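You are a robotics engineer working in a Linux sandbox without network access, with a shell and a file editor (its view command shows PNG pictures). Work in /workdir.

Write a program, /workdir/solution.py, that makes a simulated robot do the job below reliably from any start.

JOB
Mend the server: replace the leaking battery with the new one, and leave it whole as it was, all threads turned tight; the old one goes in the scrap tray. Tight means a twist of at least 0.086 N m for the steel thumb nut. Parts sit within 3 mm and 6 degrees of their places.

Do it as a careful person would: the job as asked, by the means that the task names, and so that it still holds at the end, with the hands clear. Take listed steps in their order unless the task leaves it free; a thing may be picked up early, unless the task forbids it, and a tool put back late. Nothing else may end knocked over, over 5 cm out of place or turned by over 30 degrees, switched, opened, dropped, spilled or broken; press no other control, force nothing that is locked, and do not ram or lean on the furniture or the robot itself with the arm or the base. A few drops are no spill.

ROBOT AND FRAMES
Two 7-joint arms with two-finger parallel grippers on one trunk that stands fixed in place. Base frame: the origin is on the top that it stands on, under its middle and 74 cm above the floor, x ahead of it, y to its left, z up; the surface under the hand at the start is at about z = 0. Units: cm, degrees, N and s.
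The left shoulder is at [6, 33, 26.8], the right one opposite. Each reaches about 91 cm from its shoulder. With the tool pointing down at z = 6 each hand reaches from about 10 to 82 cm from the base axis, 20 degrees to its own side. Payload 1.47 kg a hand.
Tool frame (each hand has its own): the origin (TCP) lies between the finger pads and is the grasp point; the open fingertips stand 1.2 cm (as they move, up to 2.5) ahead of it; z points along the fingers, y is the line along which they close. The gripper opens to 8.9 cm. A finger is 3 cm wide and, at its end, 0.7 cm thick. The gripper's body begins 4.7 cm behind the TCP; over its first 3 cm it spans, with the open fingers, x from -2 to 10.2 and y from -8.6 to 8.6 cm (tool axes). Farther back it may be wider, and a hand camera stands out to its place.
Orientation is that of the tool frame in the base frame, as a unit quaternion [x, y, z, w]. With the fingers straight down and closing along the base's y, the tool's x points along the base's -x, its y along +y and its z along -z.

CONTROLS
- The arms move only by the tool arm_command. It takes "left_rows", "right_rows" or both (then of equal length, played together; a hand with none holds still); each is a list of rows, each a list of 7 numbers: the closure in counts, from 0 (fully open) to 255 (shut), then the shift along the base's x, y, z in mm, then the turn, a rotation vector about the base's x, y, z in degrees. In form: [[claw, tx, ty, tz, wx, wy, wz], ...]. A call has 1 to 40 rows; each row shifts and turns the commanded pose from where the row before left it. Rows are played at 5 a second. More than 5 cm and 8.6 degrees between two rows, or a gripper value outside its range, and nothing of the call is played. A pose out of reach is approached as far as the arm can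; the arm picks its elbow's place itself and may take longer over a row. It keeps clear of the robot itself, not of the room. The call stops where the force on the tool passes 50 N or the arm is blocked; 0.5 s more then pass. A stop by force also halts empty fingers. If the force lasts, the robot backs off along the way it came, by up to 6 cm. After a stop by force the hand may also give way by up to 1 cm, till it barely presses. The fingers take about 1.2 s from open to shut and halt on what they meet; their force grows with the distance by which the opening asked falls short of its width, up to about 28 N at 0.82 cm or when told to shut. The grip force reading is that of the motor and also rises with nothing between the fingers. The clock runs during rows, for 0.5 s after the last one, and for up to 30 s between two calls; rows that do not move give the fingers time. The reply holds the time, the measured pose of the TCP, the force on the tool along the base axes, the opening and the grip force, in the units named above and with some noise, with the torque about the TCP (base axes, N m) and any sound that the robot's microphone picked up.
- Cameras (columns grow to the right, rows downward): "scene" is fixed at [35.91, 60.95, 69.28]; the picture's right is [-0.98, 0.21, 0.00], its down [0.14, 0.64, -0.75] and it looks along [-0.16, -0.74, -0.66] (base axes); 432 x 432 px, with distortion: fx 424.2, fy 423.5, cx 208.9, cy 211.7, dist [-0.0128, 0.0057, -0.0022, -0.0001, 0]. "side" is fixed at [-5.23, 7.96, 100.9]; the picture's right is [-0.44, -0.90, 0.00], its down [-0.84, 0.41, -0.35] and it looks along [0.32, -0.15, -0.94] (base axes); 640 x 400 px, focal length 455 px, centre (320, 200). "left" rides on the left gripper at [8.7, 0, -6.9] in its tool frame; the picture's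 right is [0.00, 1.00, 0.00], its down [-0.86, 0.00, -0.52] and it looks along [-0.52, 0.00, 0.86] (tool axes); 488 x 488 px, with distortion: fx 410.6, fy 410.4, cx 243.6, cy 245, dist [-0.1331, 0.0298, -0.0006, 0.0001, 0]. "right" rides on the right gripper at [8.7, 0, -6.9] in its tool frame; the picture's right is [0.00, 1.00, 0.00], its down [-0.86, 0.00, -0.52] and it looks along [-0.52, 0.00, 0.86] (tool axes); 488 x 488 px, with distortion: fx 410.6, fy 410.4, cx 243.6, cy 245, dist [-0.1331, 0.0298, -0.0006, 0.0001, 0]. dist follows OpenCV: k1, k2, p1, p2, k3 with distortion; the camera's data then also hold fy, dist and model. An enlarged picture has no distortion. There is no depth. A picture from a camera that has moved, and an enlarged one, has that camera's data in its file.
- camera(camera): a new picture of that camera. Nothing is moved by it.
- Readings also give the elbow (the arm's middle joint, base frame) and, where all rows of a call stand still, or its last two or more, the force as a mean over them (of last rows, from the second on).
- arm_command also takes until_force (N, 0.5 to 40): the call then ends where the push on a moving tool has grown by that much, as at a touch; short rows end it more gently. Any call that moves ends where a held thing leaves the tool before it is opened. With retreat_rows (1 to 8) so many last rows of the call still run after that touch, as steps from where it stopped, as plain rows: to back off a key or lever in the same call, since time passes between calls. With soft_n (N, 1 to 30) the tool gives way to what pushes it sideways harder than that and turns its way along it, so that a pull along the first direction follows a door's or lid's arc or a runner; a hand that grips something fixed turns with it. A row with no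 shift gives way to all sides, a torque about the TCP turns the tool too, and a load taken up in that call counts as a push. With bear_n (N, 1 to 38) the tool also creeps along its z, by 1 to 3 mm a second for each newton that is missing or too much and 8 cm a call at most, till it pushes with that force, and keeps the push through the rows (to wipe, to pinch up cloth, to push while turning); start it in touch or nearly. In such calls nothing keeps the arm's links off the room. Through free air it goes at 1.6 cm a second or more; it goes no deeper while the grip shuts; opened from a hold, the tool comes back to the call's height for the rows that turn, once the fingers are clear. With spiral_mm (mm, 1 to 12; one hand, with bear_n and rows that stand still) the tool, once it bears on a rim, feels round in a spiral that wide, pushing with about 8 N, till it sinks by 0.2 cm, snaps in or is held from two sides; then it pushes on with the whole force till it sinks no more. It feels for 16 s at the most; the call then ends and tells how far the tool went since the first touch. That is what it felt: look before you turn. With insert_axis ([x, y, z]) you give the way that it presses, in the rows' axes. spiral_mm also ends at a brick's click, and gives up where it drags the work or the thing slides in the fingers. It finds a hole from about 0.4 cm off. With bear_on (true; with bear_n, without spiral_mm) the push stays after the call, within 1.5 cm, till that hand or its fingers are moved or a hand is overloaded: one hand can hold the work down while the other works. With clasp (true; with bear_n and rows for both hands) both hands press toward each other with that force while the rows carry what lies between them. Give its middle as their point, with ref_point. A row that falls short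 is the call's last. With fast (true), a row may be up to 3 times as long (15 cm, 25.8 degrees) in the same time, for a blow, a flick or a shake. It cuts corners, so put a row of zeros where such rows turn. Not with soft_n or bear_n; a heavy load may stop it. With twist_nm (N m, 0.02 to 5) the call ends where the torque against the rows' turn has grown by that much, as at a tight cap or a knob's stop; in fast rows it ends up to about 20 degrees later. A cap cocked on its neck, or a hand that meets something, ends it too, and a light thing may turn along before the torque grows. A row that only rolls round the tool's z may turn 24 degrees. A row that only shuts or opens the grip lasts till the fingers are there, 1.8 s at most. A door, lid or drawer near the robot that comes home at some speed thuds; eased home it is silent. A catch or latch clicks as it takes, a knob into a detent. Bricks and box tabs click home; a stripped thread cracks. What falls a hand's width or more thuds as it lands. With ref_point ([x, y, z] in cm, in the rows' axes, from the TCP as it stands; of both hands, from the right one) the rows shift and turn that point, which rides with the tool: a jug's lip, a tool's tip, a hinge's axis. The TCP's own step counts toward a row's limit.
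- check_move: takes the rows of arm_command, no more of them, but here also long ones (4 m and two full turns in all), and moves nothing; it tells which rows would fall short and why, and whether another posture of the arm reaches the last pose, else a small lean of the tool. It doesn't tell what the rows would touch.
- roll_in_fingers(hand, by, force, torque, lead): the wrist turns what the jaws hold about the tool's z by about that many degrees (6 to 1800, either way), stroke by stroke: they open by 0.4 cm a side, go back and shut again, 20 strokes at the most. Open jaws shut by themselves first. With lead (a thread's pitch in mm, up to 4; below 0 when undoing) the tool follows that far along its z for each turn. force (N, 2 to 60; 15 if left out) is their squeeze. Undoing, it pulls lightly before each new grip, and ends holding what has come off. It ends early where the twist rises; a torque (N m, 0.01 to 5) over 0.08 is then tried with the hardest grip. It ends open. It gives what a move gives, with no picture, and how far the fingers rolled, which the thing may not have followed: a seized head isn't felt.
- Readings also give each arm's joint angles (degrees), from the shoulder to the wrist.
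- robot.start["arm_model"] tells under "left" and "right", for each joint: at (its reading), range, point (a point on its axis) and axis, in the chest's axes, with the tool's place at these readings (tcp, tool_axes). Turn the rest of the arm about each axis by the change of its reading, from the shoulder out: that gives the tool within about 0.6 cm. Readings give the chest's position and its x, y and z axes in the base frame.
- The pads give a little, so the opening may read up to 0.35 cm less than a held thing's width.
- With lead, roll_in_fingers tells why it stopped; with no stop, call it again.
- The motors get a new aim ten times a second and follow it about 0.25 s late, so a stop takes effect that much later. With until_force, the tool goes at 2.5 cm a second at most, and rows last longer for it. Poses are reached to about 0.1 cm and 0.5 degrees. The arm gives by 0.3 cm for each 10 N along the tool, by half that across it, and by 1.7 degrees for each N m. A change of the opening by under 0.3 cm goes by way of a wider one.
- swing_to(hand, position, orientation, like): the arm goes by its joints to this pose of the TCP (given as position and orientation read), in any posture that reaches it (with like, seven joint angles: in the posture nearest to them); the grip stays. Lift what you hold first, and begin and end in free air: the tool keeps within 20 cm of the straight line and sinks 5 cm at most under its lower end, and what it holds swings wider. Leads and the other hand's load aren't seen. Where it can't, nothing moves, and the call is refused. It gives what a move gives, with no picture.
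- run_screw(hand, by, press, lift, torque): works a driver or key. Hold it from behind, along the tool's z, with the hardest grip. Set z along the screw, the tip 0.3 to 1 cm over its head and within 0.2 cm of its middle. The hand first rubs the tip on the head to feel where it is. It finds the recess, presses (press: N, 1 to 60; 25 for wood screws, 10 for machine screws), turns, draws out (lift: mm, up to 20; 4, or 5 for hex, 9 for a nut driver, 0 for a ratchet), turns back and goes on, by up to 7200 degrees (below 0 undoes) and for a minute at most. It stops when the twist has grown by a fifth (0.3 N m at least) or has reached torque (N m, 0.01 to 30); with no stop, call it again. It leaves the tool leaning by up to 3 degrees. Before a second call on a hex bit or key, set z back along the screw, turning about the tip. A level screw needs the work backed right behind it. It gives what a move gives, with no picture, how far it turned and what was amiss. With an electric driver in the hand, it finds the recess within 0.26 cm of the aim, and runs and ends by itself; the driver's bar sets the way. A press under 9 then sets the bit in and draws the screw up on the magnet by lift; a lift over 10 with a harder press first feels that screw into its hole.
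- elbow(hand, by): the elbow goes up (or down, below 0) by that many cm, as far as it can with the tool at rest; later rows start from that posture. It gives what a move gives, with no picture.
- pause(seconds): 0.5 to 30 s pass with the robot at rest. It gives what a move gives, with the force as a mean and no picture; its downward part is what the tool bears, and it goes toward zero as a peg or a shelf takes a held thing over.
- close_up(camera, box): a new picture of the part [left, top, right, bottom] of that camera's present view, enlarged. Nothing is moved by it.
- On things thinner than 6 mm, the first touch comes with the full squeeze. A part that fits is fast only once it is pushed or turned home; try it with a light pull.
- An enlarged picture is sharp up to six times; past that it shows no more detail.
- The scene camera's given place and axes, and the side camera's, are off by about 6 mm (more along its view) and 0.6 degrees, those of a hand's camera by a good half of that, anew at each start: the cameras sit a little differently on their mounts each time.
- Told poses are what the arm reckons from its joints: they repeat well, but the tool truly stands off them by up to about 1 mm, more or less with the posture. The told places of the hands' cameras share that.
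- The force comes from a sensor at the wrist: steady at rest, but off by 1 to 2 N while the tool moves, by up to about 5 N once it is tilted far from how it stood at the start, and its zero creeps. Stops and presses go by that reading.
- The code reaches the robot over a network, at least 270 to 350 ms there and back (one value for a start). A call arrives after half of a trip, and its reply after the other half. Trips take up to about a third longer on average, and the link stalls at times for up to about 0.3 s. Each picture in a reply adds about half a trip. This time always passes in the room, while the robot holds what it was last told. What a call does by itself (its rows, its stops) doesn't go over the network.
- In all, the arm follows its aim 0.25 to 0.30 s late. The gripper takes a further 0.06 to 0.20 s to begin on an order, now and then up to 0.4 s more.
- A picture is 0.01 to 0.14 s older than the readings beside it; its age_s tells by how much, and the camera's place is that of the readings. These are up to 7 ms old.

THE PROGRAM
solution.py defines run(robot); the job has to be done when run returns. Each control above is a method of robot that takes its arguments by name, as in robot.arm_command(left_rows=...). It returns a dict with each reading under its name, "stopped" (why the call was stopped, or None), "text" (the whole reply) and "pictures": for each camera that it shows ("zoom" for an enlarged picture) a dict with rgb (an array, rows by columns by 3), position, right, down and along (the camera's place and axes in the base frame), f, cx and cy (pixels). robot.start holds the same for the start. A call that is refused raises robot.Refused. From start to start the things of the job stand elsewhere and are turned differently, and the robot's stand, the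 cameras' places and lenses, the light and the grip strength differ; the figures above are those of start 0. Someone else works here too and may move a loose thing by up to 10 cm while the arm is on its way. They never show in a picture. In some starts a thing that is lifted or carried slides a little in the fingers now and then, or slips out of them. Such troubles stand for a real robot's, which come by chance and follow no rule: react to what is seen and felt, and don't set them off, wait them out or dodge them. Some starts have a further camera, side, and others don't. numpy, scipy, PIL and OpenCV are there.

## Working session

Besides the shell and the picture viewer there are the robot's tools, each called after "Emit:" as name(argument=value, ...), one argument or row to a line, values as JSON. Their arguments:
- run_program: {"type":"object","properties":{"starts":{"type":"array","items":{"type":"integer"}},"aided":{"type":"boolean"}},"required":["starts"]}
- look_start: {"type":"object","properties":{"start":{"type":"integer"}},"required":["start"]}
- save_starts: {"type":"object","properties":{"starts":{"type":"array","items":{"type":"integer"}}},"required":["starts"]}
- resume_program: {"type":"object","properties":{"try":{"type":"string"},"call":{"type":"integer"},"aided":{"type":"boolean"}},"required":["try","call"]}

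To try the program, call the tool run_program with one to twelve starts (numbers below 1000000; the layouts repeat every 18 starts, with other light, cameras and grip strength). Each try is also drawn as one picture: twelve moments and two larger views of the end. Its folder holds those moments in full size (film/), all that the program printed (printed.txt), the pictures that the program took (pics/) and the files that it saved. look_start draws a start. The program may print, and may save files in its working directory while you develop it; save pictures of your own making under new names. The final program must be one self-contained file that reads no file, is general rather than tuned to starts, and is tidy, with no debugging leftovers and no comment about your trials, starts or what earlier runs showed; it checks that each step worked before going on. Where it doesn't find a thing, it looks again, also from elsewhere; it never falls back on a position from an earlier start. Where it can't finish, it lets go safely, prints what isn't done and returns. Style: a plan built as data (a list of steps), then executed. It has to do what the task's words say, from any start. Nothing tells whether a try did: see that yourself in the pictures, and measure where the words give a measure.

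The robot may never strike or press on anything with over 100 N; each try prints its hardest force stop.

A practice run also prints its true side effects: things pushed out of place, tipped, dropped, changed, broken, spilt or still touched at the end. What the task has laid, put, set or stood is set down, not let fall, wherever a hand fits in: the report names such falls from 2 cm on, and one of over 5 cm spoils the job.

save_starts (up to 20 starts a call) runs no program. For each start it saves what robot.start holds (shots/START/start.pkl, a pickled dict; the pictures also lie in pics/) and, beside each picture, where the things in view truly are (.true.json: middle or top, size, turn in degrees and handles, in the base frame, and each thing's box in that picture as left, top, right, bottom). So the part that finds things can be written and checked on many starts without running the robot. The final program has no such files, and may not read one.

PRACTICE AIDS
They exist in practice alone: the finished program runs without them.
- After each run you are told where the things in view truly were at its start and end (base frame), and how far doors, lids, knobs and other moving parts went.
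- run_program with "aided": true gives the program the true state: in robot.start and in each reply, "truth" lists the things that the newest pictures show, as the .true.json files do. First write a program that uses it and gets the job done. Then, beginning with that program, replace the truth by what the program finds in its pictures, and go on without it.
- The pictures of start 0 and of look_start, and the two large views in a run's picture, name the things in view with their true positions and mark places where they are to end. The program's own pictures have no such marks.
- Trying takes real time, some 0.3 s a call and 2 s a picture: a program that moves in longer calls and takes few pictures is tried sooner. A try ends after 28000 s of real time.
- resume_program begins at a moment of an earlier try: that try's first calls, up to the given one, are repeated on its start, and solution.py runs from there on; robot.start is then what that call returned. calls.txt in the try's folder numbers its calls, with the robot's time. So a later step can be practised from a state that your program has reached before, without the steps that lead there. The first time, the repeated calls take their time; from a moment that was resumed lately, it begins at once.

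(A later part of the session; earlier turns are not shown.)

```bash
cd /workdir/dev; cat src/3b_locate.py src/4_arm.py
```

```text
class Search:
    """The search for a fallen thing that may lie any way up, among other (pose, prisms) pairs.

    Many poses climb toward more evidence by random steps; the best few are then fitted.
    """

    def __init__(self, views, kind, others):
        self.views, self.kind, self.others = views, kind, others
        self.random = np.random.default_rng(int(views[-1].rgb.sum()))
        self.edges = self.random.permutation(np.concatenate([prism.edges for prism in kind.prisms]))[:200]
        self.charts = {}

    def chart(self, view, colour, blur):
        """A view's grain, or where it has more of a colour than there is round about; both blurred."""
        if (view, colour, blur) not in self.charts:
            chart = view.colour(colour) if colour else view.grain * np.hypot(1, blur / 2)
            if colour:
                window = int(view.focal[0] * self.kind.size[0] / 10)
                chart = (chart - cv2.blur(chart, (window, window)).clip(0.4)) * view.clear
            self.charts[view, colour, blur] = cv2.GaussianBlur(chart.astype(np.float32), (0, 0), blur)
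        return self.charts[view, colour, blur]

    def support(self, view, poses, points, along, blur):
        """For each pose, how well a view's grain runs in these directions at these points."""
        pixels = view.project(apply(poses, points))
        x, y = np.moveaxis(view.project(apply(poses, points + 0.1 * along)) - pixels, -1, 0)
        grain = sample(self.chart(view, None, blur), pixels)
        return (grain[..., 0] * (y * y - x * x) - grain[..., 1] * 2 * x * y) / (x * x + y * y + 1e-9)

    def evidence(self, view, poses, blur):
        """How well a view bears out each pose, by outlines and colours, and by the ribs of a nut.

        A nut's steel mirrors the bench, so that it has its own colour only where it faces up.
        """
        points, along, *normals, weights = np.split(self.edges, (3, 6, 9, 12), axis=1)
        eyes = apply(inv(poses), [view.pose[:3, 3]])[:, 0]
        turning = np.not_equal(*(eyes @ normal.T > (points * normal).sum(1) for normal in normals))
        support = turning * self.support(view, poses, points, along, blur)
        score = np.ravel(support @ weights / (turning @ weights + 0.1 * weights.sum()))
        sizes = [np.sqrt(norm(skin[:, 3:], axis=1).sum()) for _, skin in self.kind.skins]
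        for (colour, skin), size in zip(self.kind.skins, sizes):
            areas = (eyes @ skin[:, 3:].T).clip(0) / norm(eyes, axis=1)[:, None]
            seen = sample(self.chart(view, colour, blur), view.project(apply(poses, skin[:, :3])))
            if self.kind.round:
                seen *= poses[:, 2, :3] @ skin[:, 3:].T > 0.7 * norm(skin[:, 3:], axis=1)
                seen += RIBS * (skin[:, 5] == 0) * self.support(view, poses, skin[:, :3], UP, blur)
            score += 3 * (areas * seen).sum(1) / size / sum(sizes)
        return score

    def scores(self, poses, blur):
        """The evidence for each pose in the views that show its place, if there is room for it."""
        middles = (poses @ self.kind.middle)[:, :3, 3]
        total, looks = np.zeros(len(poses)), 1.0
        for view in self.views:
            shown = view.shows(middles + UP * self.kind.size[2] / 2, self.others)
            for batch in np.array_split(np.flatnonzero(shown), shown.sum() // 500 + 1):
                total[batch] += self.evidence(view, poses[batch], blur)
            looks = looks + shown
        return total / looks * (inside(self.others, middles) < 0.15 * self.kind.size.min() - 0.5 * self.kind.round)

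    def seeds(self, places, count=8000):
        """Poses to start from, over those of the places where the thing's colour shows."""
        kind, random = self.kind, self.random
        points = np.concatenate([np.c_[places, np.full(len(places), z)] for z in span(0.8, 11.8, 1)])
        if kind.round:
            depth = inside(self.others, points)
            points = points[(depth < 0) & ((points[:, 2] < 1) | (inside(self.others, points - 1.3 * UP) > 0))]
            points = np.repeat(points, 8, axis=0) + random.uniform(-0.5, 0.5, (8 * len(points), 3))
        shown = np.array([view.shows(points, self.others) for view in self.views])
        hits = [sample(self.chart(view, kind.skins[0][0], 4) + 0.4, view.project(points)) for view in self.views]
        if kind.round:
            hits = [hit.clip(0) + 2 * sample(cv2.blur(norm(view.grain, axis=2), (21, 21)), view.project(points))
                    for hit, view in zip(hits, self.views)]
        odds = ((shown * hits).sum(0).clip(0) / (shown.sum(0) + 1)) ** 4 + 1e-9
        poses = upright(*random.choice(points, count, p=odds / odds.sum()).T, 0)
        poses[:, :3, :3] = Rotation.random(count, random_state=random).as_matrix()
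        return poses @ inv(kind.middle)

    def best(self, poses, count, blur):
        """The best of the poses that are unlike each other."""
        kept, scale = np.zeros((0, 4, 4)), (0, 0, 1, 1) if self.kind.round else (3, 3, 3, 1)
        for pose in poses[np.argsort(-self.scores(poses, blur))]:
            if len(kept) < count and (np.abs((kept - pose) * scale).max((1, 2)) > 1).all():
                kept = np.r_[kept, [pose]]
        return kept

    def climb(self, poses, stride, blur):
        """Move each pose by the best of some random steps."""
        kind, shape = self.kind, (1500 // len(poses), len(poses), 6)
        steps = self.random.normal(0, stride, shape) * (self.random.random(shape) < 0.5)
        steps[0] = 0
        turns = steps[..., 3:] * 2.5 / np.sqrt(kind.size @ kind.size - kind.size ** 2)
        moves = upright(*np.moveaxis(steps, -1, 0)[:3], 0)
        moves[..., :3, :3] = Rotation.from_rotvec(turns.reshape(-1, 3)).as_matrix().reshape(*shape[:2], 3, 3)
        trials = poses @ kind.middle @ moves @ inv(kind.middle)
        scores = self.scores(trials.reshape(-1, 4, 4), blur).reshape(shape[:2])
        return trials[scores.argmax(0), range(len(poses))]

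    def run(self, places, guesses=()):
        """The thing's pose, and the share of its outlines that agrees."""
        kind = self.kind
        flips = np.array([kind.middle @ np.diag([x, y, x * y, 1]) @ inv(kind.middle)
                          for x in (1, -1) for y in (1, -1)])
        poses, stride = self.seeds(places), 0.4 * np.sqrt(kind.size[0])
        for count, blur, variants in ((60, 4, 1), (24, 2.5, 1), (4, 1.5, 4)):
            poses = np.concatenate(self.best(np.array([*poses, *guesses]), count, blur)[:, None] @ flips[:variants])
            for _ in range(4):
                poses, stride = self.climb(poses, stride, blur), 0.82 * stride
        found = [fit(self.views, kind.prisms, pose, ANY_WAY, self.others, kind.middle)
                 for pose in [*self.best(poses, 6, 1), *guesses]]
        poses, shares = map(np.array, zip(*found))
        self.found = found
        return found[(self.scores(poses, 1) * np.sqrt(shares)).argmax()]


RIBS = 1.5
# ---------------------------------------------------------------------------- moving

WIDE_OPEN = 8.9
HIGH = 33.0
EASY_REACH = 42.0
MAX_ROWS = 40
TOUCH = 3.0
UPPER_ARM, FOREARM = 29.8, 35.1
WRIST_BACK, WRIST_OUT, WRIST_UP = 24.7, 7.6, -2.1
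WRIST_POINTS = np.r_[grid([-4], (-3, 0, 3), span(-17, -8, 3)), grid([-12.5], span(-5, 5, 3), span(-29, -20, 3))]
PARKED = np.array([60, -8, 0, 22, 0, 30, 0])


def finger_corners(opening):
    """Corners of convex pieces that enclose the fingers, in the tool's frame."""
    tip, inner = fingertip(opening), opening / 2
    levels = [grid((-half, half), (inner, inner + thickness), [tip - back])
              for half, thickness, back in ((1.3, 0.8, 0), (1.6, 1.6, 3.5), (1.8, 3.2, 6))]
    return [np.r_[lower, upper] * (1, side, 1)
            for side in (-1, 1) for lower, upper in zip(levels, levels[1:])]


def hand_points(opening):
    """Points on the underside of the fingers, the gripper's body and the camera."""
    body = grid(span(-3, 3, 3), span(-opening / 2 - 4.2, opening / 2 + 4.2, 3), [-4.5])
    return np.concatenate([*finger_corners(opening), body, grid((5.5, 8, 10.5), (-2, 0, 2), [-4.7])])


def shortfall(poses, opening):
    """How far the tool must stay over these poses for its fingers to be off the bench."""
    return (0.06 - apply(poses, np.concatenate(finger_corners(opening)[::2]))[..., 2].min(-1)).clip(0)


class Arm:
    """One arm: its readings, the pose it was last sent to (aim), and what its fingers hold."""

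    def __init__(self, robot, side):
        self.robot, self.side = robot, side
        self.model = {key: np.array(value) for key, value in robot.start["arm_model"][side].items()}
        self.chest = shift(*robot.start["chest position"])
        self.base = apply(self.chest, self.model["point"])[0, :2]
        self.inward = -np.sign(self.base[1])
        self.read(robot.start)
        self.aim, self.sightings = self.tool, 1
        self.camera = inv(self.tool) @ View(robot.start["pictures"][side]).told
        self.mount, self.calibrated = np.eye(4), False
        self.closure, self.parked = 0, False
        self.load, self.grip, self.held, self.imprint = None, None, None, None

    def read(self, reply):
        def reading(name):
            return np.array(reply[f"{self.side}_{name}"], float)

        self.tool = frame(Rotation.from_quat(reading("orientation")).as_matrix(), reading("position"))
        self.joints, self.opening = reading("joint angles"), float(reading("gripper_width"))
        self.force, self.torque = reading("contact_force"), reading("torque")
        return reply

    def forward(self, joints):
        """The tool's pose at these joint angles, and the joints' places and axes."""
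        pose, places, axes = self.chest, [], []
        for point, axis, angle in zip(self.model["point"], self.model["axis"],
                                      joints - self.model["at"]):
            places.append(apply(pose, [point])[0])
            axes.append(pose[:3, :3] @ axis)
            pose = pose @ twist([*point, *axis / norm(axis) * angle]) @ shift(*-point)
        tool = pose @ frame(self.model["tool_axes"].T, self.model["tcp"])
        return tool, np.array(places), np.array(axes)

    def posture(self, pose, joints):
        """Joint angles near the given ones that reach the pose, with the forearm's roll kept."""
        joints = np.array(joints, float)
        for _ in range(60):
            tool, places, axes = self.forward(joints)
            miss = gap(tool, pose) * np.repeat([1, np.radians(20)], 3)
            rates = np.r_[np.cross(axes, tool[:3, 3] - places).T, 20 * axes.T]
            rates[:, 4] = 0
            change = np.degrees(rates.T @ np.linalg.solve(rates @ rates.T + 0.5 * np.eye(6), miss))
            joints += change / max(1, np.abs(change).max() / 10)
        return joints

    def swing(self, pose, joints):
        reply = self.read(self.robot.swing_to(
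            hand=self.side, position=pose[:3, 3].tolist(), like=[float(a) for a in joints],
            orientation=Rotation.from_matrix(pose[:3, :3]).as_quat().tolist()))
        self.aim, self.sightings, self.parked = self.tool, 1, False
        if reply["stopped"]:
            raise Setback(f"the {self.side} arm met something")

    def park(self):
        """Raise the arm out of the other one's way."""
        if not self.parked:
            self.swing(self.forward(PARKED)[0], PARKED)
            self.parked = True

    def rows(self, poses):
        steps = map(gap, [self.aim, *poses], poses)
        return {f"{self.side}_rows": [[self.closure, *np.r_[10 * step[:3], step[3:]].round(4).tolist()]
                                      for step in steps]}

    def play(self, poses, **stops):
        """Pass through the poses, one to a row; True if one of the given stops ended it."""
        for first in range(0, len(poses), MAX_ROWS):
            batch = poses[first:first + MAX_ROWS]
            reply = self.read(self.robot.arm_command(**self.rows(batch), **stops))
            short = not reply["stopped"] and not near(self.tool, batch[-1], 1.5, 8)
            if reply["stopped"] or short or "out of reach" in reply["text"]:
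                self.aim, self.sightings = self.tool, 1
            else:
                self.aim = batch[-1]
            if self.load:
                self.load.place = self.tool @ self.held
                if self.opening < self.grip.width / 2:
                    part, self.load = self.load, None
                    part.lost, part.examined = True, False
                    raise Setback(f"the {part.name} slipped out of the fingers")
            if short or reply["stopped"] and not stops:
                raise Setback(f"the {self.side} arm did not get there")
            if reply["stopped"]:
                return True
        return False

    def go(self, *poses, pace=3.5, **stops):
        return self.play(line(self.aim, *poses, pace=pace), **stops)

    def settle(self, pose):
        """Come to rest at a pose in free air, learning where the arm is truly being sent."""
        for _ in range(3):
            self.go(pose, pose, pace=1.5)
            miss = gap(self.aim, self.tool)
            self.sightings += 1
            self.aim = stepped(self.aim, miss / min(self.sightings, 3))
            if norm(miss[:2]) < 0.06 and norm(miss[3:]) < 0.4:
                break
        self.go(pose)

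    def roll(self, opening, angle, rise=0.0, **stops):
        """Set the fingers, then turn the tool about its own axis, anticlockwise from above."""
        self.set_fingers(opening)
        turns = shift(z=rise) @ self.aim @ spin(-span(0, angle, 23.9))
        return self.play([self.aim, *turns], **stops)

    def feel_round(self, radius):
        """Spiral out and in again with a light push, so that the load slips into its guides."""
        angles = np.radians(span(0, 1440, 45))
        radii = np.interp(angles, angles[[0, -6, -1]], (0, radius, 0))
        poses = upright(radii * np.cos(angles), radii * np.sin(angles), 0, 0) @ self.aim
        self.read(self.robot.arm_command(**self.rows(list(poses)), bear_n=TOUCH + 1))
        self.aim, self.sightings = self.tool, 1
        self.play([self.aim])

    def set_fingers(self, opening):
        """The opening for the rows to come."""
        self.closure = int(np.clip(round((8.98 - opening) / 0.0355), 0, 255)) if opening else 255

    def fingers(self, opening):
        self.set_fingers(opening)
        self.play([self.aim])

    def reaches(self, path):
        path = path[:-1][::len(path) // MAX_ROWS + 1] + path[-1:]
        return "fall short" not in self.robot.check_move(**self.rows(path[-MAX_ROWS:]))["text"]

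    def picture(self):
        """A view from the hand's camera with the fingers ruled out."""
        view = View(self.robot.camera(camera=self.side)["pictures"][self.side], self.mount)
        self.tool = view.told @ inv(self.camera)
        for corners in finger_corners(self.opening):
            view.mask(apply(self.tool, corners), 3 if self.calibrated else 20)
        return view


class Stance:
    """An arm with its wrist one way round: plain reaches far, flipped reaches close to its base.

    flip is 0 for the plain wrist, and 1 or -1 for the way the forearm is rolled to flip it. A pose
    is given by its radius and bearing from the arm's base, its height, and the turn of the hand
    from the middle of the wrist's range.
    """

    def __init__(self, arm, flip):
        self.arm, self.flip, self.flipped = arm, flip, flip != 0
        self.nearest, self.turning_radius = (14.0, 24.0) if flip else (23.5, 30.5)
        self.balks, self.setbacks = [], 0

    def polar(self, poses):
        x, y = poses[..., 0, 3] - self.arm.base[0], poses[..., 1, 3] - self.arm.base[1]
        bearing = np.degrees(np.arctan2(y, x))
        turn = wrap(yaw_of(poses) - bearing - 180 * self.flipped)
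        return np.hypot(x, y), bearing, poses[..., 2, 3], turn

    def pose(self, radius, bearing, height, turn):
        return (upright(*self.arm.base, 0, bearing)
                @ hanging(radius, 0, height, turn + 180 * self.flipped))

    @property
    def gate(self):
        """A pose high over the middle of the bench, where the arm has room to change posture."""
        return self.pose(37 if self.flipped else EASY_REACH, 45 * self.arm.inward, HIGH, 0)

    def swing(self, pose):
        """Take up this stance at the pose, with the elbow up."""
        shoulder = self.polar(pose)[1] * self.arm.inward
        flip = self.flip
        guess = ([shoulder - 15 * flip, 15, 25 * flip, 80, 165 * flip, -85, 0] if flip
                 else [shoulder, 0, 0, 100, 0, 80, 0])
        self.arm.swing(pose, self.arm.posture(pose, guess))

    def leaning(self, poses):
        """The cost of the tool's lean; only the plain wrist leans far, and only outward."""
        ahead, aside, down = np.moveaxis((spin(-self.polar(poses)[1]) @ poses)[..., :3, 2], -1, 0)
        allowed = -down > np.where(self.flipped | (ahead < 0) | (abs(aside) > 0.2), 0.78, 0.45)
        return np.where(allowed, 3 * (1 + down) + 6 * aside ** 2, np.inf)

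    def strain(self, poses, right_limit):
        """Zero for erect poses that the arm reaches with ease, infinite for those out of its reach."""
        radius, bearing, height, turn = self.polar(poses)
        out = radius + (WRIST_OUT if self.flipped else -WRIST_OUT)
        up = WRIST_UP + np.array([height, np.full_like(height, HIGH)])
        stretch, bearing = np.hypot(out, up), np.radians(bearing)
        bend = (UPPER_ARM ** 2 + stretch ** 2 - FOREARM ** 2) / (2 * UPPER_ARM * stretch)
        elbow = UPPER_ARM * np.cos(np.arctan2(up, out) + np.arccos(np.clip(bend, -1, 1)))
        sway = 28 if self.flipped else np.maximum(0.3 * elbow, -1.5 * elbow)
        elbow_y = self.arm.base[1] + np.maximum(elbow * np.sin(bearing) - sway, -28).min(0)
        heading = np.stack([np.cos(bearing), np.sin(bearing)], -1)
        past_trunk = self.arm.base + heading * np.clip(-heading @ self.arm.base, 0, out)[..., None]
        hand = apply(poses, [(0, 0, 0), self.arm.camera[:3, 3]])[..., :2]
        from_own = norm(hand - self.arm.base, axis=-1).min(-1)
        from_other = (norm(hand - self.arm.base * (1, -1), axis=-1) + (0, 4)).min(-1)
        shoulder_left = 3 * radius - 15 + self.flip * self.arm.inward * np.degrees(bearing)
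        margins = np.array([(radius - self.nearest) / 5, (62.5 - stretch[0]) / 6, (156 - abs(turn)) / 25,
                            (elbow_y - right_limit) / 2, (norm(past_trunk, axis=-1) - 10) / 4,
                            (from_own - 12) / 3, (from_other - 16.5) / 6, shoulder_left / 25])
        strain = np.where(margins.min(0) < 0, np.inf, ((1 - margins).clip(0) ** 2).sum(0))
        for balk in self.balks:
            alike = ((norm(poses[..., :2, 3] - balk[:2, 3], axis=-1) < 4)
                     & (abs(wrap(yaw_of(poses) - yaw_of(balk))) < 30))
            strain = strain + 10 * alike
        return strain

    def route(self, start, end):
        """Poses at height zero that lead from one place to another, round the arm's own base."""
        start, end = at_height(start, 0), at_height(end, 0)
        first, last = np.array(self.polar(erect(start))), np.array(self.polar(erect(end)))
        turning = abs(last[3] - first[3])
        least = max(min(first[0], last[0], EASY_REACH), self.turning_radius if turning > 25 else 0)
        length = norm(end[:2, 3] - start[:2, 3])
        count = int(max(length / 3, abs((last - first)[[1, 3]].sum()) / 8)) + 1
        _, bearings, _, turns = np.linspace(first, last, count + 1).T
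        radii = norm(np.linspace(start[:2, 3], end[:2, 3], count + 1) - self.arm.base, axis=1)
        path = self.pose(np.maximum(radii, least), bearings, 0, turns)
        return np.array([*line(erect(start), start)[::-1], *path, *line(erect(end), end)])


class Bench:
    """How high the things that are no part of the job may stand over each square cm of the bench.

    A column is free from the lowest level up at which a camera has looked through it at bare bench.
    """

    CORNER, CELLS, LEVELS = np.array([-15, -100]), (96, 181), np.array([0, 2, 4, 7, 10, 14, 18, 23])
    UNSEEN = 28.0

    def __init__(self, arms):
        self.places = grid(*map(np.arange, self.CELLS)).reshape(*self.CELLS, 2) + self.CORNER
        self.heights = np.full(self.CELLS, self.UNSEEN)
        self.mat = np.zeros(self.CELLS, bool)
        self.trunk = 14.0 * (norm(self.places / (7, 10), axis=2) < 1)
        self.columns = 40.0 * sum(norm(self.places - arm.base, axis=2) < 5.5 for arm in arms)

    def carve(self, view):
        mat = view.colour("mat")
        bare = cv2.blur(np.dstack([np.maximum(mat, view.colour("wood")), mat])
                        * view.clear[..., None], (9, 9))
        for level in self.LEVELS:
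            pixels = view.project(np.dstack([self.places, np.full(self.CELLS, level)]))
            free = sample(bare, pixels) > 0.85
            self.heights[free[..., 0] & (self.heights > level)] = level
            if level == 0:
                self.mat |= free[..., 1]

    def under(self, thing, margin):
        centre, size, yaw = cv2.minAreaRect(thing.corners[:, :2].astype(np.float32))
        return (np.abs((self.places - centre) @ spin(yaw)[:2, :2]) < np.divide(size, 2) + margin).all(2)

    def is_open(self, pose):
        """Whether there is bare bench round a place."""
        return (self.heights[norm(self.places - pose[:2, 3], axis=2) < 12] == 0).sum() > 130

    def relief(self, things):
        """The heights with the given things added."""
        return np.max([self.heights, self.trunk,
                       *(thing.corners[:, 2].max() * self.under(thing, 0.5) for thing in things)], axis=0)

    def lookup(self, chart, points):
        cells = np.round(points[..., :2] - self.CORNER).astype(int).clip(0, np.subtract(self.CELLS, 1))
        return chart[cells[..., 0], cells[..., 1]]

    def overlap(self, relief, poses, points, margin):
        """How deep the points dip into the relief, widened by the margin, at each pose."""
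        points = apply(poses, points)
        widened = ndimage.maximum_filter(relief, 2 * margin + 1)
        return (self.lookup(widened, points) - points[..., 2]).max(-1)

    @property
    def right_limit(self):
        """The y up to which an elbow is surely clear of the wall at the bench's right end."""
        ahead, ys = abs(self.places[:, 0, 0] - 30) < 15, self.places[0, :, 1]
        bench_end = ys[(self.heights[ahead] == 0).mean(0) > 0.6].min(initial=0)
        mat_end = ys[self.mat[ahead].mean(0) > 0.3].min(initial=0)
        return min(max(bench_end + 12, mat_end - 12), -35.5)
```

```bash
cd /workdir/dev; sed -n 1,400p src/5_job.py
```

```text
# ---------------------------------------------------------------------------- the job

AGREES = 0.42
GENTLE_PACE = 0.15
SEATED = 0.25
TIGHT = 0.14
SWEEP_STEP = 10.0
BEARING_DOWN = 0.18
DETOUR = 5.0
NUT_ROOM = 0.9
NUT_OPENING = NUT_WIDTH + NUT_ROOM

PARTS = [
    ("server", BASE, None),
    ("scrap tray", TRAY, None),
    ("new battery", NEW_BATTERY, shift(z=1)),
    ("leaking battery", OLD_BATTERY, shift(z=1)),
    ("battery clamp", CLAMP, shift(z=1)),
    ("main board", MAIN_BOARD, shift(z=3.8)),
    ("drive board", DRIVE_BOARD, shift(z=6)),
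    ("cover", COVER, shift(z=1)),
    ("left nut", NUT, shift(-ROD_X, 0, 7.8)),
    ("right nut", NUT, shift(ROD_X, 0, 7.8)),
]

Choice = namedtuple("Choice", "cost stance grip goal final")


class Job:
    def __init__(self, robot):
        self.robot = robot
        self.arms = [Arm(robot, side) for side in ("right", "left")]
        self.stances = [Stance(arm, flip) for flip in (0, 1, -1) for arm in self.arms]
        self.stance, self.view = None, None
        self.bench = Bench(self.arms)
        self.parts = {name: Part(name, kind, seat) for name, kind, seat in PARTS}
        self.server, self.tray, self.spare, *built_in = self.parts.values()
        for part in built_in:
            part.join(self.server)

    @property
    def arm(self):
        return self.stance.arm

    # ---- getting about

    def standing(self, *but):
        return [part for part in self.parts.values() if part.place is not None and not part.host
                and part is not self.arm.load and part not in but]

    def relief(self, *but):
        return self.bench.relief(self.standing(*but))

    def rise(self, poses, margin=1):
        """How far the hand and its load must rise from the poses to be clear of everything."""
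        points = hand_points(self.arm.opening)
        if self.arm.load:
            points = np.r_[points, apply(self.arm.held, self.arm.load.kind.bulk)]
        return self.bench.overlap(self.relief(), poses, points, margin) + 1.5

    def hover(self, pose, least=0.0):
        """The lowest pose over the given one that is clear of everything."""
        return shift(z=max(min(self.rise(pose), HIGH - pose[2, 3]), least)) @ pose

    def awkwardness(self, stance, poses, opening, relief, lift=0.0):
        """The cost of working at these poses: strain on the arm, and things in the hand's way."""
        bench, cost = self.bench, np.array(stance.leaning(poses))
        for rise, back in ((lift, 0), (0, WRIST_BACK)):
            usable = np.isfinite(cost)
            cost[usable] += stance.strain(shift(z=rise) @ erect(poses[usable], back), bench.right_limit) / 2
        usable, points = np.isfinite(cost), hand_points(opening)
        if usable.any():
            poses, crowded = poses[usable], np.maximum(relief, bench.columns)
            cost[usable] += (20 * bench.overlap(crowded, poses, points, 0).clip(0, 2)
                             + bench.overlap(crowded, poses, points, 2).clip(0, 1)
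                             + 20 * bench.overlap(relief.clip(0, 18), poses, WRIST_POINTS, 1).clip(0, 2))
        return cost

    def way_to(self, pose):
        """The poses that lead there, a row apart, over whatever stands between."""
        arm = self.arm
        route = self.stance.route(arm.aim, pose)
        needed = np.minimum(self.rise(route), HIGH)
        if arm.load:
            needed = ndimage.maximum_filter1d(needed, 3)
            needed[[0, -1]] = np.maximum(needed[[0, -1]], (arm.aim[2, 3], pose[2, 3]))
            steps = np.arange(len(route))
            route[:, 2, 3] = (needed - 2.5 * abs(steps - steps[:, None])).max(1)
        else:
            route[:, 2, 3] = np.maximum(np.linspace(arm.aim[2, 3], pose[2, 3], len(route)), needed.max())
        return line(arm.aim, *route, pose)

    def travel(self, pose):
        path = self.way_to(pose)
        self.require(path)
        self.arm.play(path)

    def require(self, path):
        if not self.arm.reaches(path):
            self.stance.balks.append(path[-1])
            raise Setback(f"the {self.arm.side} arm cannot reach there")

    def adopt(self, stance):
        if stance is not self.stance:
            self.travel(self.stance.gate)
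            if stance.arm is not self.arm:
                self.arm.park()
            stance.swing(stance.gate)
            self.stance = stance

    def change_cost(self, stance):
        return (0.8 * (stance is not self.stance) + 0.5 * (not stance.arm.calibrated)
                + 2.5 * stance.flipped + stance.setbacks ** 2 / 2)

    # ---- looking

    def view_from(self, pose):
        arm = self.arm
        if not arm.load:
            arm.set_fingers(WIDE_OPEN)
        self.travel(pose)
        self.view = arm.picture()
        if arm.load:
            for prism in arm.load.prisms:
                self.view.mask(apply(arm.tool @ arm.held, prism.corners), 6)
        self.bench.carve(self.view)
        return self.view

    def panorama(self):
        """Views of the whole bench from high up, with both hands."""
        views = []
        for stance in self.stances[:2]:
            self.adopt(stance)
            for radius, bearing, way in ((EASY_REACH, 45, -1), (36, 5, 1)):
                bearing, way = bearing * self.arm.inward, way * self.arm.inward
                for pose in stance.pose(radius, bearing, HIGH, way * around(110, 55)):
                    if np.isfinite(stance.strain(pose, self.bench.right_limit)):
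                        views.append(self.view_from(pose))
        return views

    def ring(self, stance, thing, height, ahead):
        """The poses round a thing, facing it from above, that a stance can take, in their order."""
        poses = hanging(*thing.middle[:2], height, np.arange(0, 360, 15)) @ shift(x=ahead)
        bearing, outs = stance.polar(thing.pose)[1], around(8, 4)
        poses = np.array([spin(bearing) @ shift(x=out) @ spin(-bearing) @ poses for out in outs])
        cost = self.awkwardness(stance, poses, WIDE_OPEN, self.relief()) + 3 * (self.rise(poses, 2) > 0)
        best = (cost + np.abs(outs)[:, None] / 10).argmin(0), range(poses.shape[1])
        poses = poses[best][cost[best] < 3]
        return sorted(poses, key=lambda pose: stance.polar(pose)[3])

    def views_from(self, poses, count):
        """Views from so many of the poses, spread evenly, as far as the arm gets to them."""
        views, untried = [], list(range(len(poses)))
        for wanted in np.linspace(0, len(poses) - 1, count):
            for index in sorted(untried, key=lambda index: abs(index - wanted))[:4]:
                untried.remove(index)
                if self.arm.reaches(self.way_to(poses[index])):
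                    views.append(self.view_from(poses[index]))
                    break
        return views

    def views_round(self, thing, height, way=1):
        """Views from round a thing's place, in the stance that has most room there."""
        self.adopt(max([self.stance] if self.arm.load else self.stances, key=lambda stance:
                       min(len(self.ring(stance, thing, height, 7)), 8) - self.change_cost(stance)))
        if thing.seat is not None:
            self.calibrate(thing)
        return self.views_from(self.ring(self.stance, thing, height, 7)[::way], 4)

    def recognise(self, views, thing, centre, radius):
        """Find a thing in the views and note its place; False if it is not there."""
        twins = [part.pose for part in self.standing(thing) if part.kind is thing.kind]
        guesses = [guess for guess in sightings(views, thing, centre, radius)
                   if self.bench.is_open(guess) and not any(near(guess, twin, 1.5, 180) for twin in twins)]
        found = []
        for guess in guesses[:4]:
            top = apply(guess, thing.kind.bulk * (1, 1, 0) + UP * thing.height)
            ranked = sorted(views, key=lambda view: -view.shows(top).mean() ** 2
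                            / norm(view.pose[:3, 3] - guess[:3, 3]))
            found += [match([view], thing, guess, 1.2) for view in ranked[:3]]
        pose, share = max(found, key=lambda result: result[1], default=(None, 0))
        if share < AGREES:
            return False
        thing.found(pose, thing.place)
        return True

    def locate(self, views, part, centre, radius):
        """Like recognise, for a part that may have fallen; what the views suggest is seen from close by."""
        bench, before, others = self.bench, part.place, [thing.body for thing in self.standing(part)]
        places = bench.places[ndimage.minimum_filter(bench.heights, 3) < 3]
        left = places[norm(places - centre, axis=1) < radius]
        seats = [self.server.pose @ twin.seat @ shift(z=THREAD_LENGTH * part.kind.round)
                 for twin in self.parts.values() if twin.kind is part.kind and not twin.host]
        guesses = seats + [match(views, part, guess, 1.2)[0] for guess in sightings(views, part, centre, radius)[:2]]
        for _ in range(3):
            part.place, _ = Search(views, part.kind, others).run(left, guesses)
            close = self.views_round(part, part.corners[:, 2].max() + 11, -1)
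            nearby = places[norm(places - part.middle[:2], axis=1) < 4]
            if len(close) > 1 and len(nearby):
                pose, share = Search(close, part.kind, others).run(nearby, [part.place])
                if share > 0.5:
                    part.found(grounded(pose), before)
                    if not part.kind.round and near(part.pose, seats[0], 0.35, 5):
                        part.join(self.server)
                    return True
            left, guesses = left[norm(left - part.middle[:2], axis=1) > 3], []
        part.place = before
        return False

    def find(self, thing):
        """Look for a thing round where it was, and failing that, all over the bench."""
        seek, centre = self.recognise if thing.seat is None else self.locate, thing.middle[:2]
        views = self.views_round(thing, 27)
        if views and seek(views, thing, centre, 17):
            return
        if self.arm.load:
            self.lay_aside(self.arm.load)
        if not seek(self.panorama(), thing, centre, 45):
            raise Setback(f"the {thing.name} is nowhere to be seen")

    def vantage(self, thing, pose):
        """A pose near the given one from which the camera sees the thing past fingers and load."""
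        arm = self.arm
        offsets = grid((0, -3, -6, -9, 3, 6), (0, -4, 4, -8, 8, -12, 12), (0, -3, -7))
        poses = self.hover(erect(pose), 2) @ upright(*offsets.T, 0)
        sight = View(self.robot.start["pictures"][arm.side], arm.mount)
        sight.told = arm.camera
        for corners in finger_corners(arm.opening if arm.load else WIDE_OPEN):
            sight.mask(corners, 6)
        for prism in arm.load.prisms if arm.load else ():
            sight.mask(apply(arm.held, prism.corners), 6)
        points = apply(thing.pose, np.concatenate([prism.edges[::7, :3] for prism in thing.prisms]))
        clear = cv2.blur(sight.clear, (41, 41), borderType=cv2.BORDER_CONSTANT)
        shown = sample(clear, sight.project(apply(inv(poses), points))).mean(1)
        cost = (0.1 * self.awkwardness(self.stance, poses, arm.opening, self.relief()) - shown
                + 0.1 * self.rise(poses).clip(0) + 0.012 * norm(offsets, axis=1))
        return self.hover(poses[cost.argmin()])

    def inspect(self, thing, pose):
        """Measure where exactly a thing stands, from near the pose at which it is to be worked on."""
        views = [self.view_from(self.vantage(thing, pose))]
        found, share = match(views, thing, thing.pose, 0.8 if thing.examined else 1.6)
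        if share < AGREES or likeness(views, thing, found) < 0.15:
            thing.lost = True
            raise Setback(f"the {thing.name} is not where it was")
        thing.place = found
        settle_facing(views, thing)

    def calibrate(self, thing):
        """Learn how the camera truly sits on the hand, from views all round a thing that stands."""
        arm, wanted = self.arm, thing
        if arm.calibrated:
            return
        if not thing.stands:
            thing = max(self.standing(wanted), key=lambda other: other.stands * (
                min(len(self.ring(self.stance, other, other.height + 4, -1)), 14) - 4 * other.kind.round
                + min(norm(other.middle - wanted.middle), 16)))
        views = (self.views_from(self.ring(self.stance, thing, thing.height + 13, 7), 3)
                 + self.views_from(self.ring(self.stance, thing, thing.height + 4, -1)[::-1], 4))
        if len(views) < 4:
            raise Setback(f"the {arm.side} hand has no room round the {thing.name}")
        alone = [match([view], thing, thing.pose, 1.5, LEVEL) for view in views]
        views = [view for view, (_, share) in zip(views, alone) if share > 0.3]
        poses = [pose for pose, share in alone if share > 0.3]
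        if len(views) >= 4:
            rows = np.concatenate([np.c_[np.eye(3, 2), -view.told[:3, :3]] for view in views])
            solved = np.linalg.lstsq(rows, np.ravel([pose[:3, 3] for pose in poses]), rcond=0.05)[0]
            for view in views:
                view.mount = shift(*solved[2:])
            pose = upright(*solved[:2], 0, yaw_of(poses[-1]))
            pose, share = fit(views, thing.prisms, pose, (1, 1, 0.001, 0.1, 0.1, 5, *MOUNT_SLACK),
                              reaches=(9, 7, 5, 4, 3, 2, 2))
            if share > AGREES:
                thing.place = pose
                settle_facing(views, thing)
                arm.mount, arm.calibrated = views[0].mount, True
                return
        thing.lost = True
        raise Setback(f"the views of the {thing.name} do not agree")

    def measure_hold(self):
        """See whether the load has sunk or tipped between the fingers since it was taken up."""
        arm, kind = self.arm, self.arm.load.kind
        view, pinch = arm.picture(), shift(z=fingertip(arm.opening) - 0.5) @ twist([0, 0, 0, *ALONG_Z])
        tip = 0 if kind.round else 14 / kind.size[0]
        best = np.zeros(4)
        for slides in (grid([0], span(-0.3, 1.2, 0.05), [0], np.unique(around(12, 1) * tip)),
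                       grid(around(0.24, 0.04), around(0.24, 0.04), [0], np.unique(around(1.5, 0.5) * tip))):
            slides = best + slides
            mismatch = arm.imprint.mismatch(view, arm.tool @ pinch @ upright(*slides.T) @ inv(pinch) @ arm.held)
            best = slides[(mismatch + np.abs(slides) @ (0.3, 0.1, 0, 0.004)).argmin()]
        arm.held = pinch @ upright(*best) @ inv(pinch) @ arm.held

    # ---- choosing

    def spots(self, part, rest=np.eye(4), pitch=2):
        """Free places on the bench for a part that rests that way up, and what speaks against each."""
        bench, centre = self.bench, self.server.pose[:2, 3]
        free = ndimage.distance_transform_edt(self.relief(part) + bench.columns == 0)
        x, y, yaw = grid(span(4, 52, pitch), centre[1] + around(44, pitch), range(0, 360, 30)).T
        poses = upright(x, y, 0, yaw)[y > bench.right_limit + 3] @ rest
        room = bench.lookup(free, apply(poses, part.kind.bulk)).min(1)
        taken = ndimage.maximum_filter(self.relief(part, self.server), 7) > 0
        crossed = bench.lookup(taken, np.linspace(centre, poses[:, :2, 3], 10)).mean(0)
        wanted = 12 if apply(rest, part.kind.corners)[:, 2].max() > 5 else 6
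        cost = 0.3 * (wanted - room).clip(0) + 0.06 * norm(poses[:, :2, 3] - centre, axis=1) + 2 * crossed
        return poses[room >= 3], cost[room >= 3]

    def handling(self, ways, poses, relief, lift=9.0):
        """The costs of taking a part from each pose and of putting it there, each (stance, grip) way.

        Where the fingers would meet the bench first, the hand stays a little higher.
        """
        taking, putting = np.full((2, len(ways), len(poses)), np.inf, np.float32)
        for row, (stance, grip) in enumerate(ways if len(poses) else ()):
            tool = poses[0] @ grip.pose
            rise = shortfall(tool, grip.width)
            if tool[2, 2] < -0.4 and rise < 1.4:
                putting[row] = 3 * rise + self.awkwardness(stance, shift(z=rise) @ poses @ grip.pose,
                                                           grip.width + FINGER_ROOM, relief, lift)
                taking[row] = putting[row] + (grip.cost if rise < 0.35 else np.inf)
        return taking, putting

    def choose(self, part, goals, costs, host, detours=False):
        """The first move on the least awkward way of a part to one of the goals.

        With detours, any grip may serve, and the part may be set down on the way, any way up.
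        """
        arm, kind = self.arm, part.kind
        ways = list(itertools.product(self.stances, kind.grips if detours else kind.holds))
        lifts = {self.server: max(kind.entry + 2, 5)}
        if arm.load is part:
            first = np.r_[np.full(len(ways), np.inf), 0]
            ways.append((self.stance, arm.grip._replace(pose=inv(arm.held))))
        else:
            first = self.handling(ways, part.pose[None], self.bench.relief([]), lifts.get(part.host, 9))[0][:, 0]
            others = [thing.body for thing in self.standing(part, part.host)]
            for row in np.flatnonzero(np.isfinite(first)):
                stance, grip = ways[row]
                depth = clash(part.pose @ grip.pose, grip.width, others)
                first[row] += self.change_cost(stance) + np.interp(depth, (-1.5, -0.3, 0, 0.3), (0, 1, 10, 60))
        direct = costs + self.handling(ways, goals, self.relief(part, host), lifts.get(host, 9))[1]
        direct[[bool(host) and not grip.exact for _, grip in ways]] = np.inf
        onward, places = direct, goals
        if detours:
            relays = [self.spots(part, rest, 4) for rest in kind.rests]
            taking, putting = np.dstack([self.handling(ways, spots, self.relief(part)) for spots, _ in relays])
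            spots, spot_costs = map(np.concatenate, zip(*relays))
            places = np.r_[goals, spots]
            for _ in range(3):
                rest_of_way = (taking + onward.min(1, keepdims=True, initial=np.inf)).min(0)
                onward = np.c_[direct, putting + spot_costs + DETOUR + rest_of_way]
        total = first[:, None] + onward
        if not np.isfinite(total).any():
            return Choice(np.inf, None, None, None, False)
        row, column = np.unravel_index(total.argmin(), total.shape)
        return Choice(total.min(), *ways[row], places[column], column < len(goals))

    def fetch(self, part, goals, costs, host=None):
        """Take a part up so that it can be put at one of the goals, and tell which."""
        for _ in range(5):
            choice = self.choose(part, goals, costs, host)
            if choice.cost > 2 * DETOUR:
                few = slice(None, None, 5 if len(goals) > 500 else 1)
                choice = min(choice, self.choose(part, goals[few], costs[few], host, detours=True),
                             key=lambda choice: choice.cost)
            if not choice.stance:
                break
            self.pick(part, choice)
            if choice.final:
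                return choice.goal
            self.set_down(part, choice.goal)
        raise Setback(f"no arm can bring the {part.name} to its place")

    # ---- handling

    def grasp(self, part, grip):
        arm, pose = self.arm, part.pose @ grip.pose
        pose = shift(z=shortfall(pose, grip.width)) @ pose
        start = pose @ shift(z=apply(inv(pose), part.corners)[:, 2].min() - 3)
        arm.set_fingers(grip.width + FINGER_ROOM)
        self.travel(self.hover(start))
        self.require(line(arm.aim, start, pose))
        if not part.host and not part.stands and arm.go(start, pace=0.5, until_force=2 * TOUCH):
            raise Setback(f"the hand met something on its way to the {part.name}")
        arm.settle(start)
        if arm.go(pose, pace=0.4, until_force=2 * TOUCH):
            raise Setback(f"the fingers met something on their way to the {part.name}")
        arm.fingers(0)
        if abs(arm.opening - grip.width) > 0.35:
            raise Setback(f"the fingers missed the {part.name}")

    def take_up(self, part, grip):
        """Note the gripped part as the arm's load, and how it sits and looks in the fingers."""
        arm = self.arm
        along, _, depth = (inv(arm.tool) @ part.pose @ grip.pose)[:3, 3]
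        arm.load, arm.grip, arm.held = part, grip, shift(along, 0, depth) @ inv(grip.pose)
        arm.imprint = Imprint(arm.picture(), arm.tool @ arm.held, part.prisms)

    def lifts(self):
```

```bash
cd /workdir/dev; sed -n 401,740p src/5_job.py
```

```text
        """Ease the load off what it lies on, square to itself or else straight up; False if it sticks."""
        arm, part, grasped = self.arm, self.arm.load, self.arm.aim
        square = part.pose[:3, 2] * np.sign(part.pose[2, 2])
        for way in [square, UP] if 0.15 < square[2] < 0.99 else [UP]:
            eased = shift(*way * np.clip(self.rise(grasped) - 1, 0, 0.6 * part.height)) @ grasped
            if not arm.go(eased, self.hover(eased), pace=0.5, until_force=5):
                return True
            arm.go(grasped, pace=GENTLE_PACE, until_force=2 * TOUCH)
        return False

    def pick(self, part, choice):
        if self.arm.load is part:
            return
        self.adopt(choice.stance)
        host, before = part.host, part.pose
        self.calibrate(host or part)
        self.inspect(host or part, before @ choice.grip.pose)
        if not near(before, part.pose, 3, 15):
            raise Setback(f"the {part.name} lies differently")
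        self.grasp(part, choice.grip)
        part.leave()
        self.take_up(part, choice.grip)
        if not self.lifts():
            self.arm.load = None
            if host:
                part.join(host)
            raise Setback(f"the {part.name} sticks")

    def lower(self, goal, above, force=TOUCH):
        """Lower the load to that height over its goal, or until it touches; gives its height."""
        arm = self.arm
        arm.go(shift(z=above) @ goal @ inv(arm.held), pace=GENTLE_PACE, until_force=force)
        return arm.load.pose[2, 3] - goal[2, 3]

    def poise(self, goal, above):
        """Bring the load exactly over its goal, allowing for how it sits in the fingers."""
        arm = self.arm
        self.travel(self.hover(goal @ inv(arm.held), 2))
        self.measure_hold()
        self.require(line(arm.aim, goal @ inv(arm.held)))
        arm.settle(shift(z=above) @ goal @ inv(arm.held))

    def release(self, room=FINGER_ROOM):
        """Open the fingers by that much, draw them back and raise the hand clear."""
        arm = self.arm
        arm.load = None
        arm.fingers(min(arm.opening + room, WIDE_OPEN))
        back = arm.aim @ shift(z=-np.clip(self.hover(arm.aim)[2, 3] - arm.aim[2, 3], 0, 3))
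        arm.go(back, self.hover(back))

    def set_down(self, part, goal):
        arm = self.arm
        rise = shortfall(goal @ inv(arm.held), arm.opening)
        self.poise(goal, rise + (3.2 if part.kind is OLD_BATTERY else 2.2))
        height = self.lower(goal, -0.9)
        part.place, part.undone = shift(z=height * (height > rise + 0.6)) @ goal, 0.0
        part.lost = not arm.grip.exact or abs(height - rise) > 0.6
        self.release()
        if part.lost:
            self.find(part)

    def insert(self, part, seat, depth):
        """Lower the load into the server until it rests at that height over the seat."""
        arm = self.arm
        for _ in range(2):
            self.inspect(self.server, self.server.pose @ seat @ inv(arm.held))
            goal = self.server.pose @ seat
            self.poise(goal, max(part.kind.entry, part.height - 1.8) + 0.4)
            height = self.lower(goal, depth - 0.45)
            for radius in (0.15, 0.3):
                if height > depth + SEATED:
                    arm.feel_round(radius)
                    height = self.lower(at_height(part.pose, goal[2, 3]), depth - 0.45, 2 * TOUCH)
            if abs(height - depth) <= SEATED:
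                return
            arm.go(self.hover(arm.aim, 2), pace=0.5)
        self.lay_aside(part)
        raise Setback(f"the {part.name} does not go into the server")

    def sits(self, part):
        """Look whether a part sits in its place in the server."""
        self.inspect(self.server, at_height(self.arm.aim, 0))
        rest = self.server.kind.prisms + [prism for other in self.server.stack if other is not part
                                          for prism in other.seated]
        pose, share = fit([self.view], part.prisms, part.pose, (0.1, 0.1, 0.1, 1, 1, 2),
                          [(self.server.pose, rest)])
        return share > 0.3 and near(pose, part.pose, 0.25, 4)

    # ---- nuts

    def sweep(self, stance, nut):
        """The longest run of hand turns that are free at a nut, clockwise end first, and its cost."""
        radius, bearing, height, _ = stance.polar(
            self.server.pose @ nut.seat @ shift(z=nut.undone) @ NUT.holds[0].pose)
        poses = stance.pose(radius, bearing, height, around(150, SWEEP_STEP))
        cost = self.awkwardness(stance, poses, NUT_WIDTH + FINGER_ROOM, self.relief(self.server), 5)
        runs, count = ndimage.label(cost < 6)
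        if not count:
            return poses[:0], np.inf
        run = runs == np.bincount(runs)[1:].argmax() + 1
        return poses[run], np.median(cost[run]) + 60 / run.sum()

    def stroke(self, nut, way):
        """The pose to begin turning a nut at (way is 1 to undo it), and how far the hand can turn."""
        poses = list(self.sweep(self.stance, nut)[0][::way])
        while poses and not self.arm.reaches(self.way_to(poses[0])):
            del poses[0]
        while poses and not self.arm.reaches(self.way_to(poses[0]) + poses):
            del poses[-1]
        if len(poses) < 6:
            self.stance.balks += poses
            raise Setback(f"the {self.arm.side} hand has no room to turn the {nut.name}")
        return poses[0], SWEEP_STEP * (len(poses) - 1)

    def take_hold(self, nut, way):
        """Grip a nut on its rod, ready to turn it that way; gives the angle of a stroke."""
        self.adopt(min(self.stances, key=lambda stance: self.sweep(stance, nut)[1]
                       + self.change_cost(stance)))
        self.calibrate(self.server)
        pose, angle = self.stroke(nut, way)
        grip = NUT.holds[0]._replace(pose=inv(nut.pose) @ pose)
        self.inspect(self.server, pose @ spin(-20 * way))
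        self.grasp(nut, grip)
        return angle

    def turns_tight(self):
        """Grip the nut and turn it on in small steps; True once the measured twist is high enough.

        The hand bears down a little meanwhile, so that the server does not turn along.
        """
        arm = self.arm

        def twist_after(angle):
            arm.go(arm.aim @ spin(angle))
            return arm.torque[2]

        zero = np.mean([twist_after(0) for _ in range(3)])
        arm.fingers(0)
        arm.go(shift(z=-BEARING_DOWN) @ arm.aim)
        twists, tight = [], False
        while not tight and len(twists) < 20 and (len(twists) < 10 or np.mean(twists[-4:]) > 0.04):
            twists.append(twist_after(3) - zero)
            tight = sum(twists[-2:]) / 2 > TIGHT or sum(twists[-5:]) / 5 > 0.8 * TIGHT
        arm.go(shift(z=BEARING_DOWN) @ arm.aim)
        arm.fingers(NUT_OPENING)
        return tight

    def comes_off(self):
        """Pull lightly at the gripped nut; if its thread holds it, go back."""
        gripping = self.arm.aim
        held = self.arm.go(shift(z=0.7) @ gripping, pace=0.08, until_force=2.5)
        if held:
            self.arm.go(gripping)
        return not held

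    # ---- the steps

    def survey(self):
        if not self.stance:
            for stance in self.stances[1::-1]:
                stance.swing(stance.pose(EASY_REACH, stance.polar(stance.arm.tool)[1], HIGH, 0))
                if stance is not self.stances[0]:
                    stance.arm.park()
            self.stance = self.stances[0]
        views = self.panorama()
        for thing in (self.server, self.tray, self.spare):
            if not self.recognise(views, thing, (25, 0), 70):
                raise Setback(f"the {thing.name} is nowhere to be seen")
            self.bench.heights[self.bench.under(thing, 2 + thing.height / 4)] = 0
        self.adopt(min(self.stances, key=lambda stance: self.change_cost(stance) + min(
            self.sweep(stance, self.parts[nut])[1] for nut in NUTS)))
        self.calibrate(self.server)

    def unscrew(self, nut):
        stroke = self.take_hold(nut, 1)
        arm, turned = self.arm, nut.undone / THREAD_LEAD * 360
        while turned < 2 * THREAD_ANGLE:
            rise = min(stroke / 360 * THREAD_LEAD, THREAD_LENGTH - nut.undone)
            arm.roll(0, stroke, rise)
            turned, nut.undone = turned + stroke, nut.undone + rise
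            if abs(arm.opening - NUT_WIDTH) > 0.35:
                raise Setback(f"the fingers lost the {nut.name}")
            if turned > THREAD_ANGLE + 60 and self.comes_off():
                nut.leave()
                nut.place = arm.tool @ inv(NUT.holds[0].pose)
                self.take_up(nut, NUT.holds[0])
                arm.go(self.hover(arm.aim), pace=1)
                return
            arm.roll(NUT_OPENING, -stroke)
        raise Setback(f"the {nut.name} does not come off")

    def take_off(self, nut):
        if nut.host:
            self.unscrew(nut)
        self.lay_aside(nut)

    def lay_aside(self, part):
        if part not in self.standing() or not part.stands or self.relief(part)[self.bench.under(part, 3)].any():
            self.set_down(part, self.fetch(part, *self.spots(part)))

    def scrap(self, part):
        x, yaw = grid((0, -1, 1), range(0, 360, 30)).T
        places = upright(x, 0, 0.3, yaw)
        goal = self.fetch(part, self.tray.pose @ places, 0.2 * abs(x) + 0.3 * (yaw % 180 > 0), self.tray)
        place = inv(self.tray.pose) @ goal
        self.inspect(self.tray, goal @ inv(self.arm.held))
        self.set_down(part, self.tray.pose @ place)

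    def put_in(self, part):
        if part.host and self.sits(part):
            return
        self.fetch(part, (self.server.pose @ part.seat)[None], np.zeros(1), self.server)
        self.insert(part, part.seat, 0)
        part.join(self.server)
        self.release()
        if not self.sits(part):
            raise Setback(f"the {part.name} does not sit right")

    def start_nut(self, nut):
        seats = self.server.pose @ nut.seat @ spin(np.arange(0, 360, 30))
        self.fetch(nut, seats, np.zeros(len(seats)), self.server)
        arm = self.arm
        pose, angle = self.stroke(nut, -1)
        self.insert(nut, nut.seat @ spin(yaw_of(pose @ arm.held) - yaw_of(self.server.pose)), THREAD_LENGTH)
        turns = span(0, -angle, 8)
        axis = frame(origin=nut.pose[:3, 3])
        arm.play(list(axis @ upright(0, 0, turns / 360 * THREAD_LEAD - 0.04, turns) @ inv(axis) @ arm.aim),
                 twist_nm=0.12)
        if self.comes_off():
            self.lay_aside(nut)
            raise Setback(f"the thread has not taken the {nut.name}")
        nut.join(self.server)
        nut.undone = THREAD_LENGTH - angle / 360 * THREAD_LEAD
        self.release(NUT_ROOM)

    def tighten(self, nut):
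        stroke = self.take_hold(nut, -1)
        arm, start = self.arm, shift(z=-nut.undone) @ self.arm.aim
        for _ in range(int(2 * THREAD_ANGLE / stroke)):
            snug = arm.roll(0, -stroke, -min(stroke / 360 * THREAD_LEAD, nut.undone), twist_nm=0.09)
            turned = (yaw_of(start) - yaw_of(arm.tool) + 20) % 360 - 20
            nut.undone = max(nut.undone - turned / 360 * THREAD_LEAD, 0)
            if snug:
                arm.fingers(NUT_OPENING)
                arm.go(shift(z=nut.undone) @ start @ spin(turned))
            arm.roll(NUT_OPENING, turned)
            if snug:
                if self.turns_tight():
                    nut.undone = 0.0
                    self.release(0)
                    if not self.sits(nut):
                        raise Setback(f"the {nut.name} is not down on the cover")
                    return
                arm.go(shift(z=nut.undone) @ start)
        raise Setback(f"the {nut.name} does not get tight")

    def put_on(self, nut):
        if not nut.host:
            self.start_nut(nut)
        self.tighten(nut)

    def withdraw(self):
        self.travel(self.stance.gate)

    # ---- setbacks

    def recover(self):
        """Get the hand clear, and find whatever is no longer where it was."""
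        if not self.stance:
            return
        if self.arm.load:
            self.arm.go(self.hover(self.arm.aim), pace=1)
        else:
            self.release(NUT_ROOM)
        for part in self.parts.values():
            if part.lost:
                self.find(part)

    def attempt(self, step):
        """Carry out a step, trying again after setbacks; gives the last of them if it fails."""
        trouble = None
        for stance in self.stances:
            stance.setbacks = 0
        for _ in range(ATTEMPTS):
            try:
                if trouble:
                    self.recover()
                return step.action(self, *(self.parts[name] for name in step.parts))
            except (Setback, self.robot.Refused) as setback:
                trouble = setback
                if self.stance:
                    self.stance.setbacks += 1
        return trouble

    def give_up(self):
        try:
            if self.stance and self.arm.load:
                self.lay_aside(self.arm.load)
            if self.stance:
                self.release(NUT_ROOM)
                self.withdraw()
        except (Setback, self.robot.Refused) as setback:
            print(f"Could not clear up: {setback}.")


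# ---------------------------------------------------------------------------- the plan

Step = namedtuple("Step", "words action parts", defaults=[()])

ATTEMPTS = 8
NUTS = ["left nut", "right nut"]
LAYERS = ["cover", "drive board", "main board", "battery clamp"]
PLAN = [
    Step("find the server, the new battery and the scrap tray", Job.survey),
    *(Step(f"unscrew the {nut} and lay it aside", Job.take_off, [nut]) for nut in NUTS),
    *(Step(f"lay the {layer} aside", Job.lay_aside, [layer]) for layer in LAYERS),
    Step("put the leaking battery in the scrap tray", Job.scrap, ["leaking battery"]),
    Step("put in the new battery", Job.put_in, ["new battery"]),
    *(Step(f"put back the {layer}", Job.put_in, [layer]) for layer in reversed(LAYERS)),
    *(Step(f"screw the {nut} on tight", Job.put_on, [nut]) for nut in NUTS),
    Step("take the hands clear", Job.withdraw),
]


def run(robot):
    job = Job(robot)
    for index, step in enumerate(PLAN):
        trouble = job.attempt(step)
        if trouble:
            job.give_up()
            print(f"Stopped: {trouble}. Not done: {'; '.join(left.words for left in PLAN[index:])}.")
            return
    print("The server is mended.")
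```

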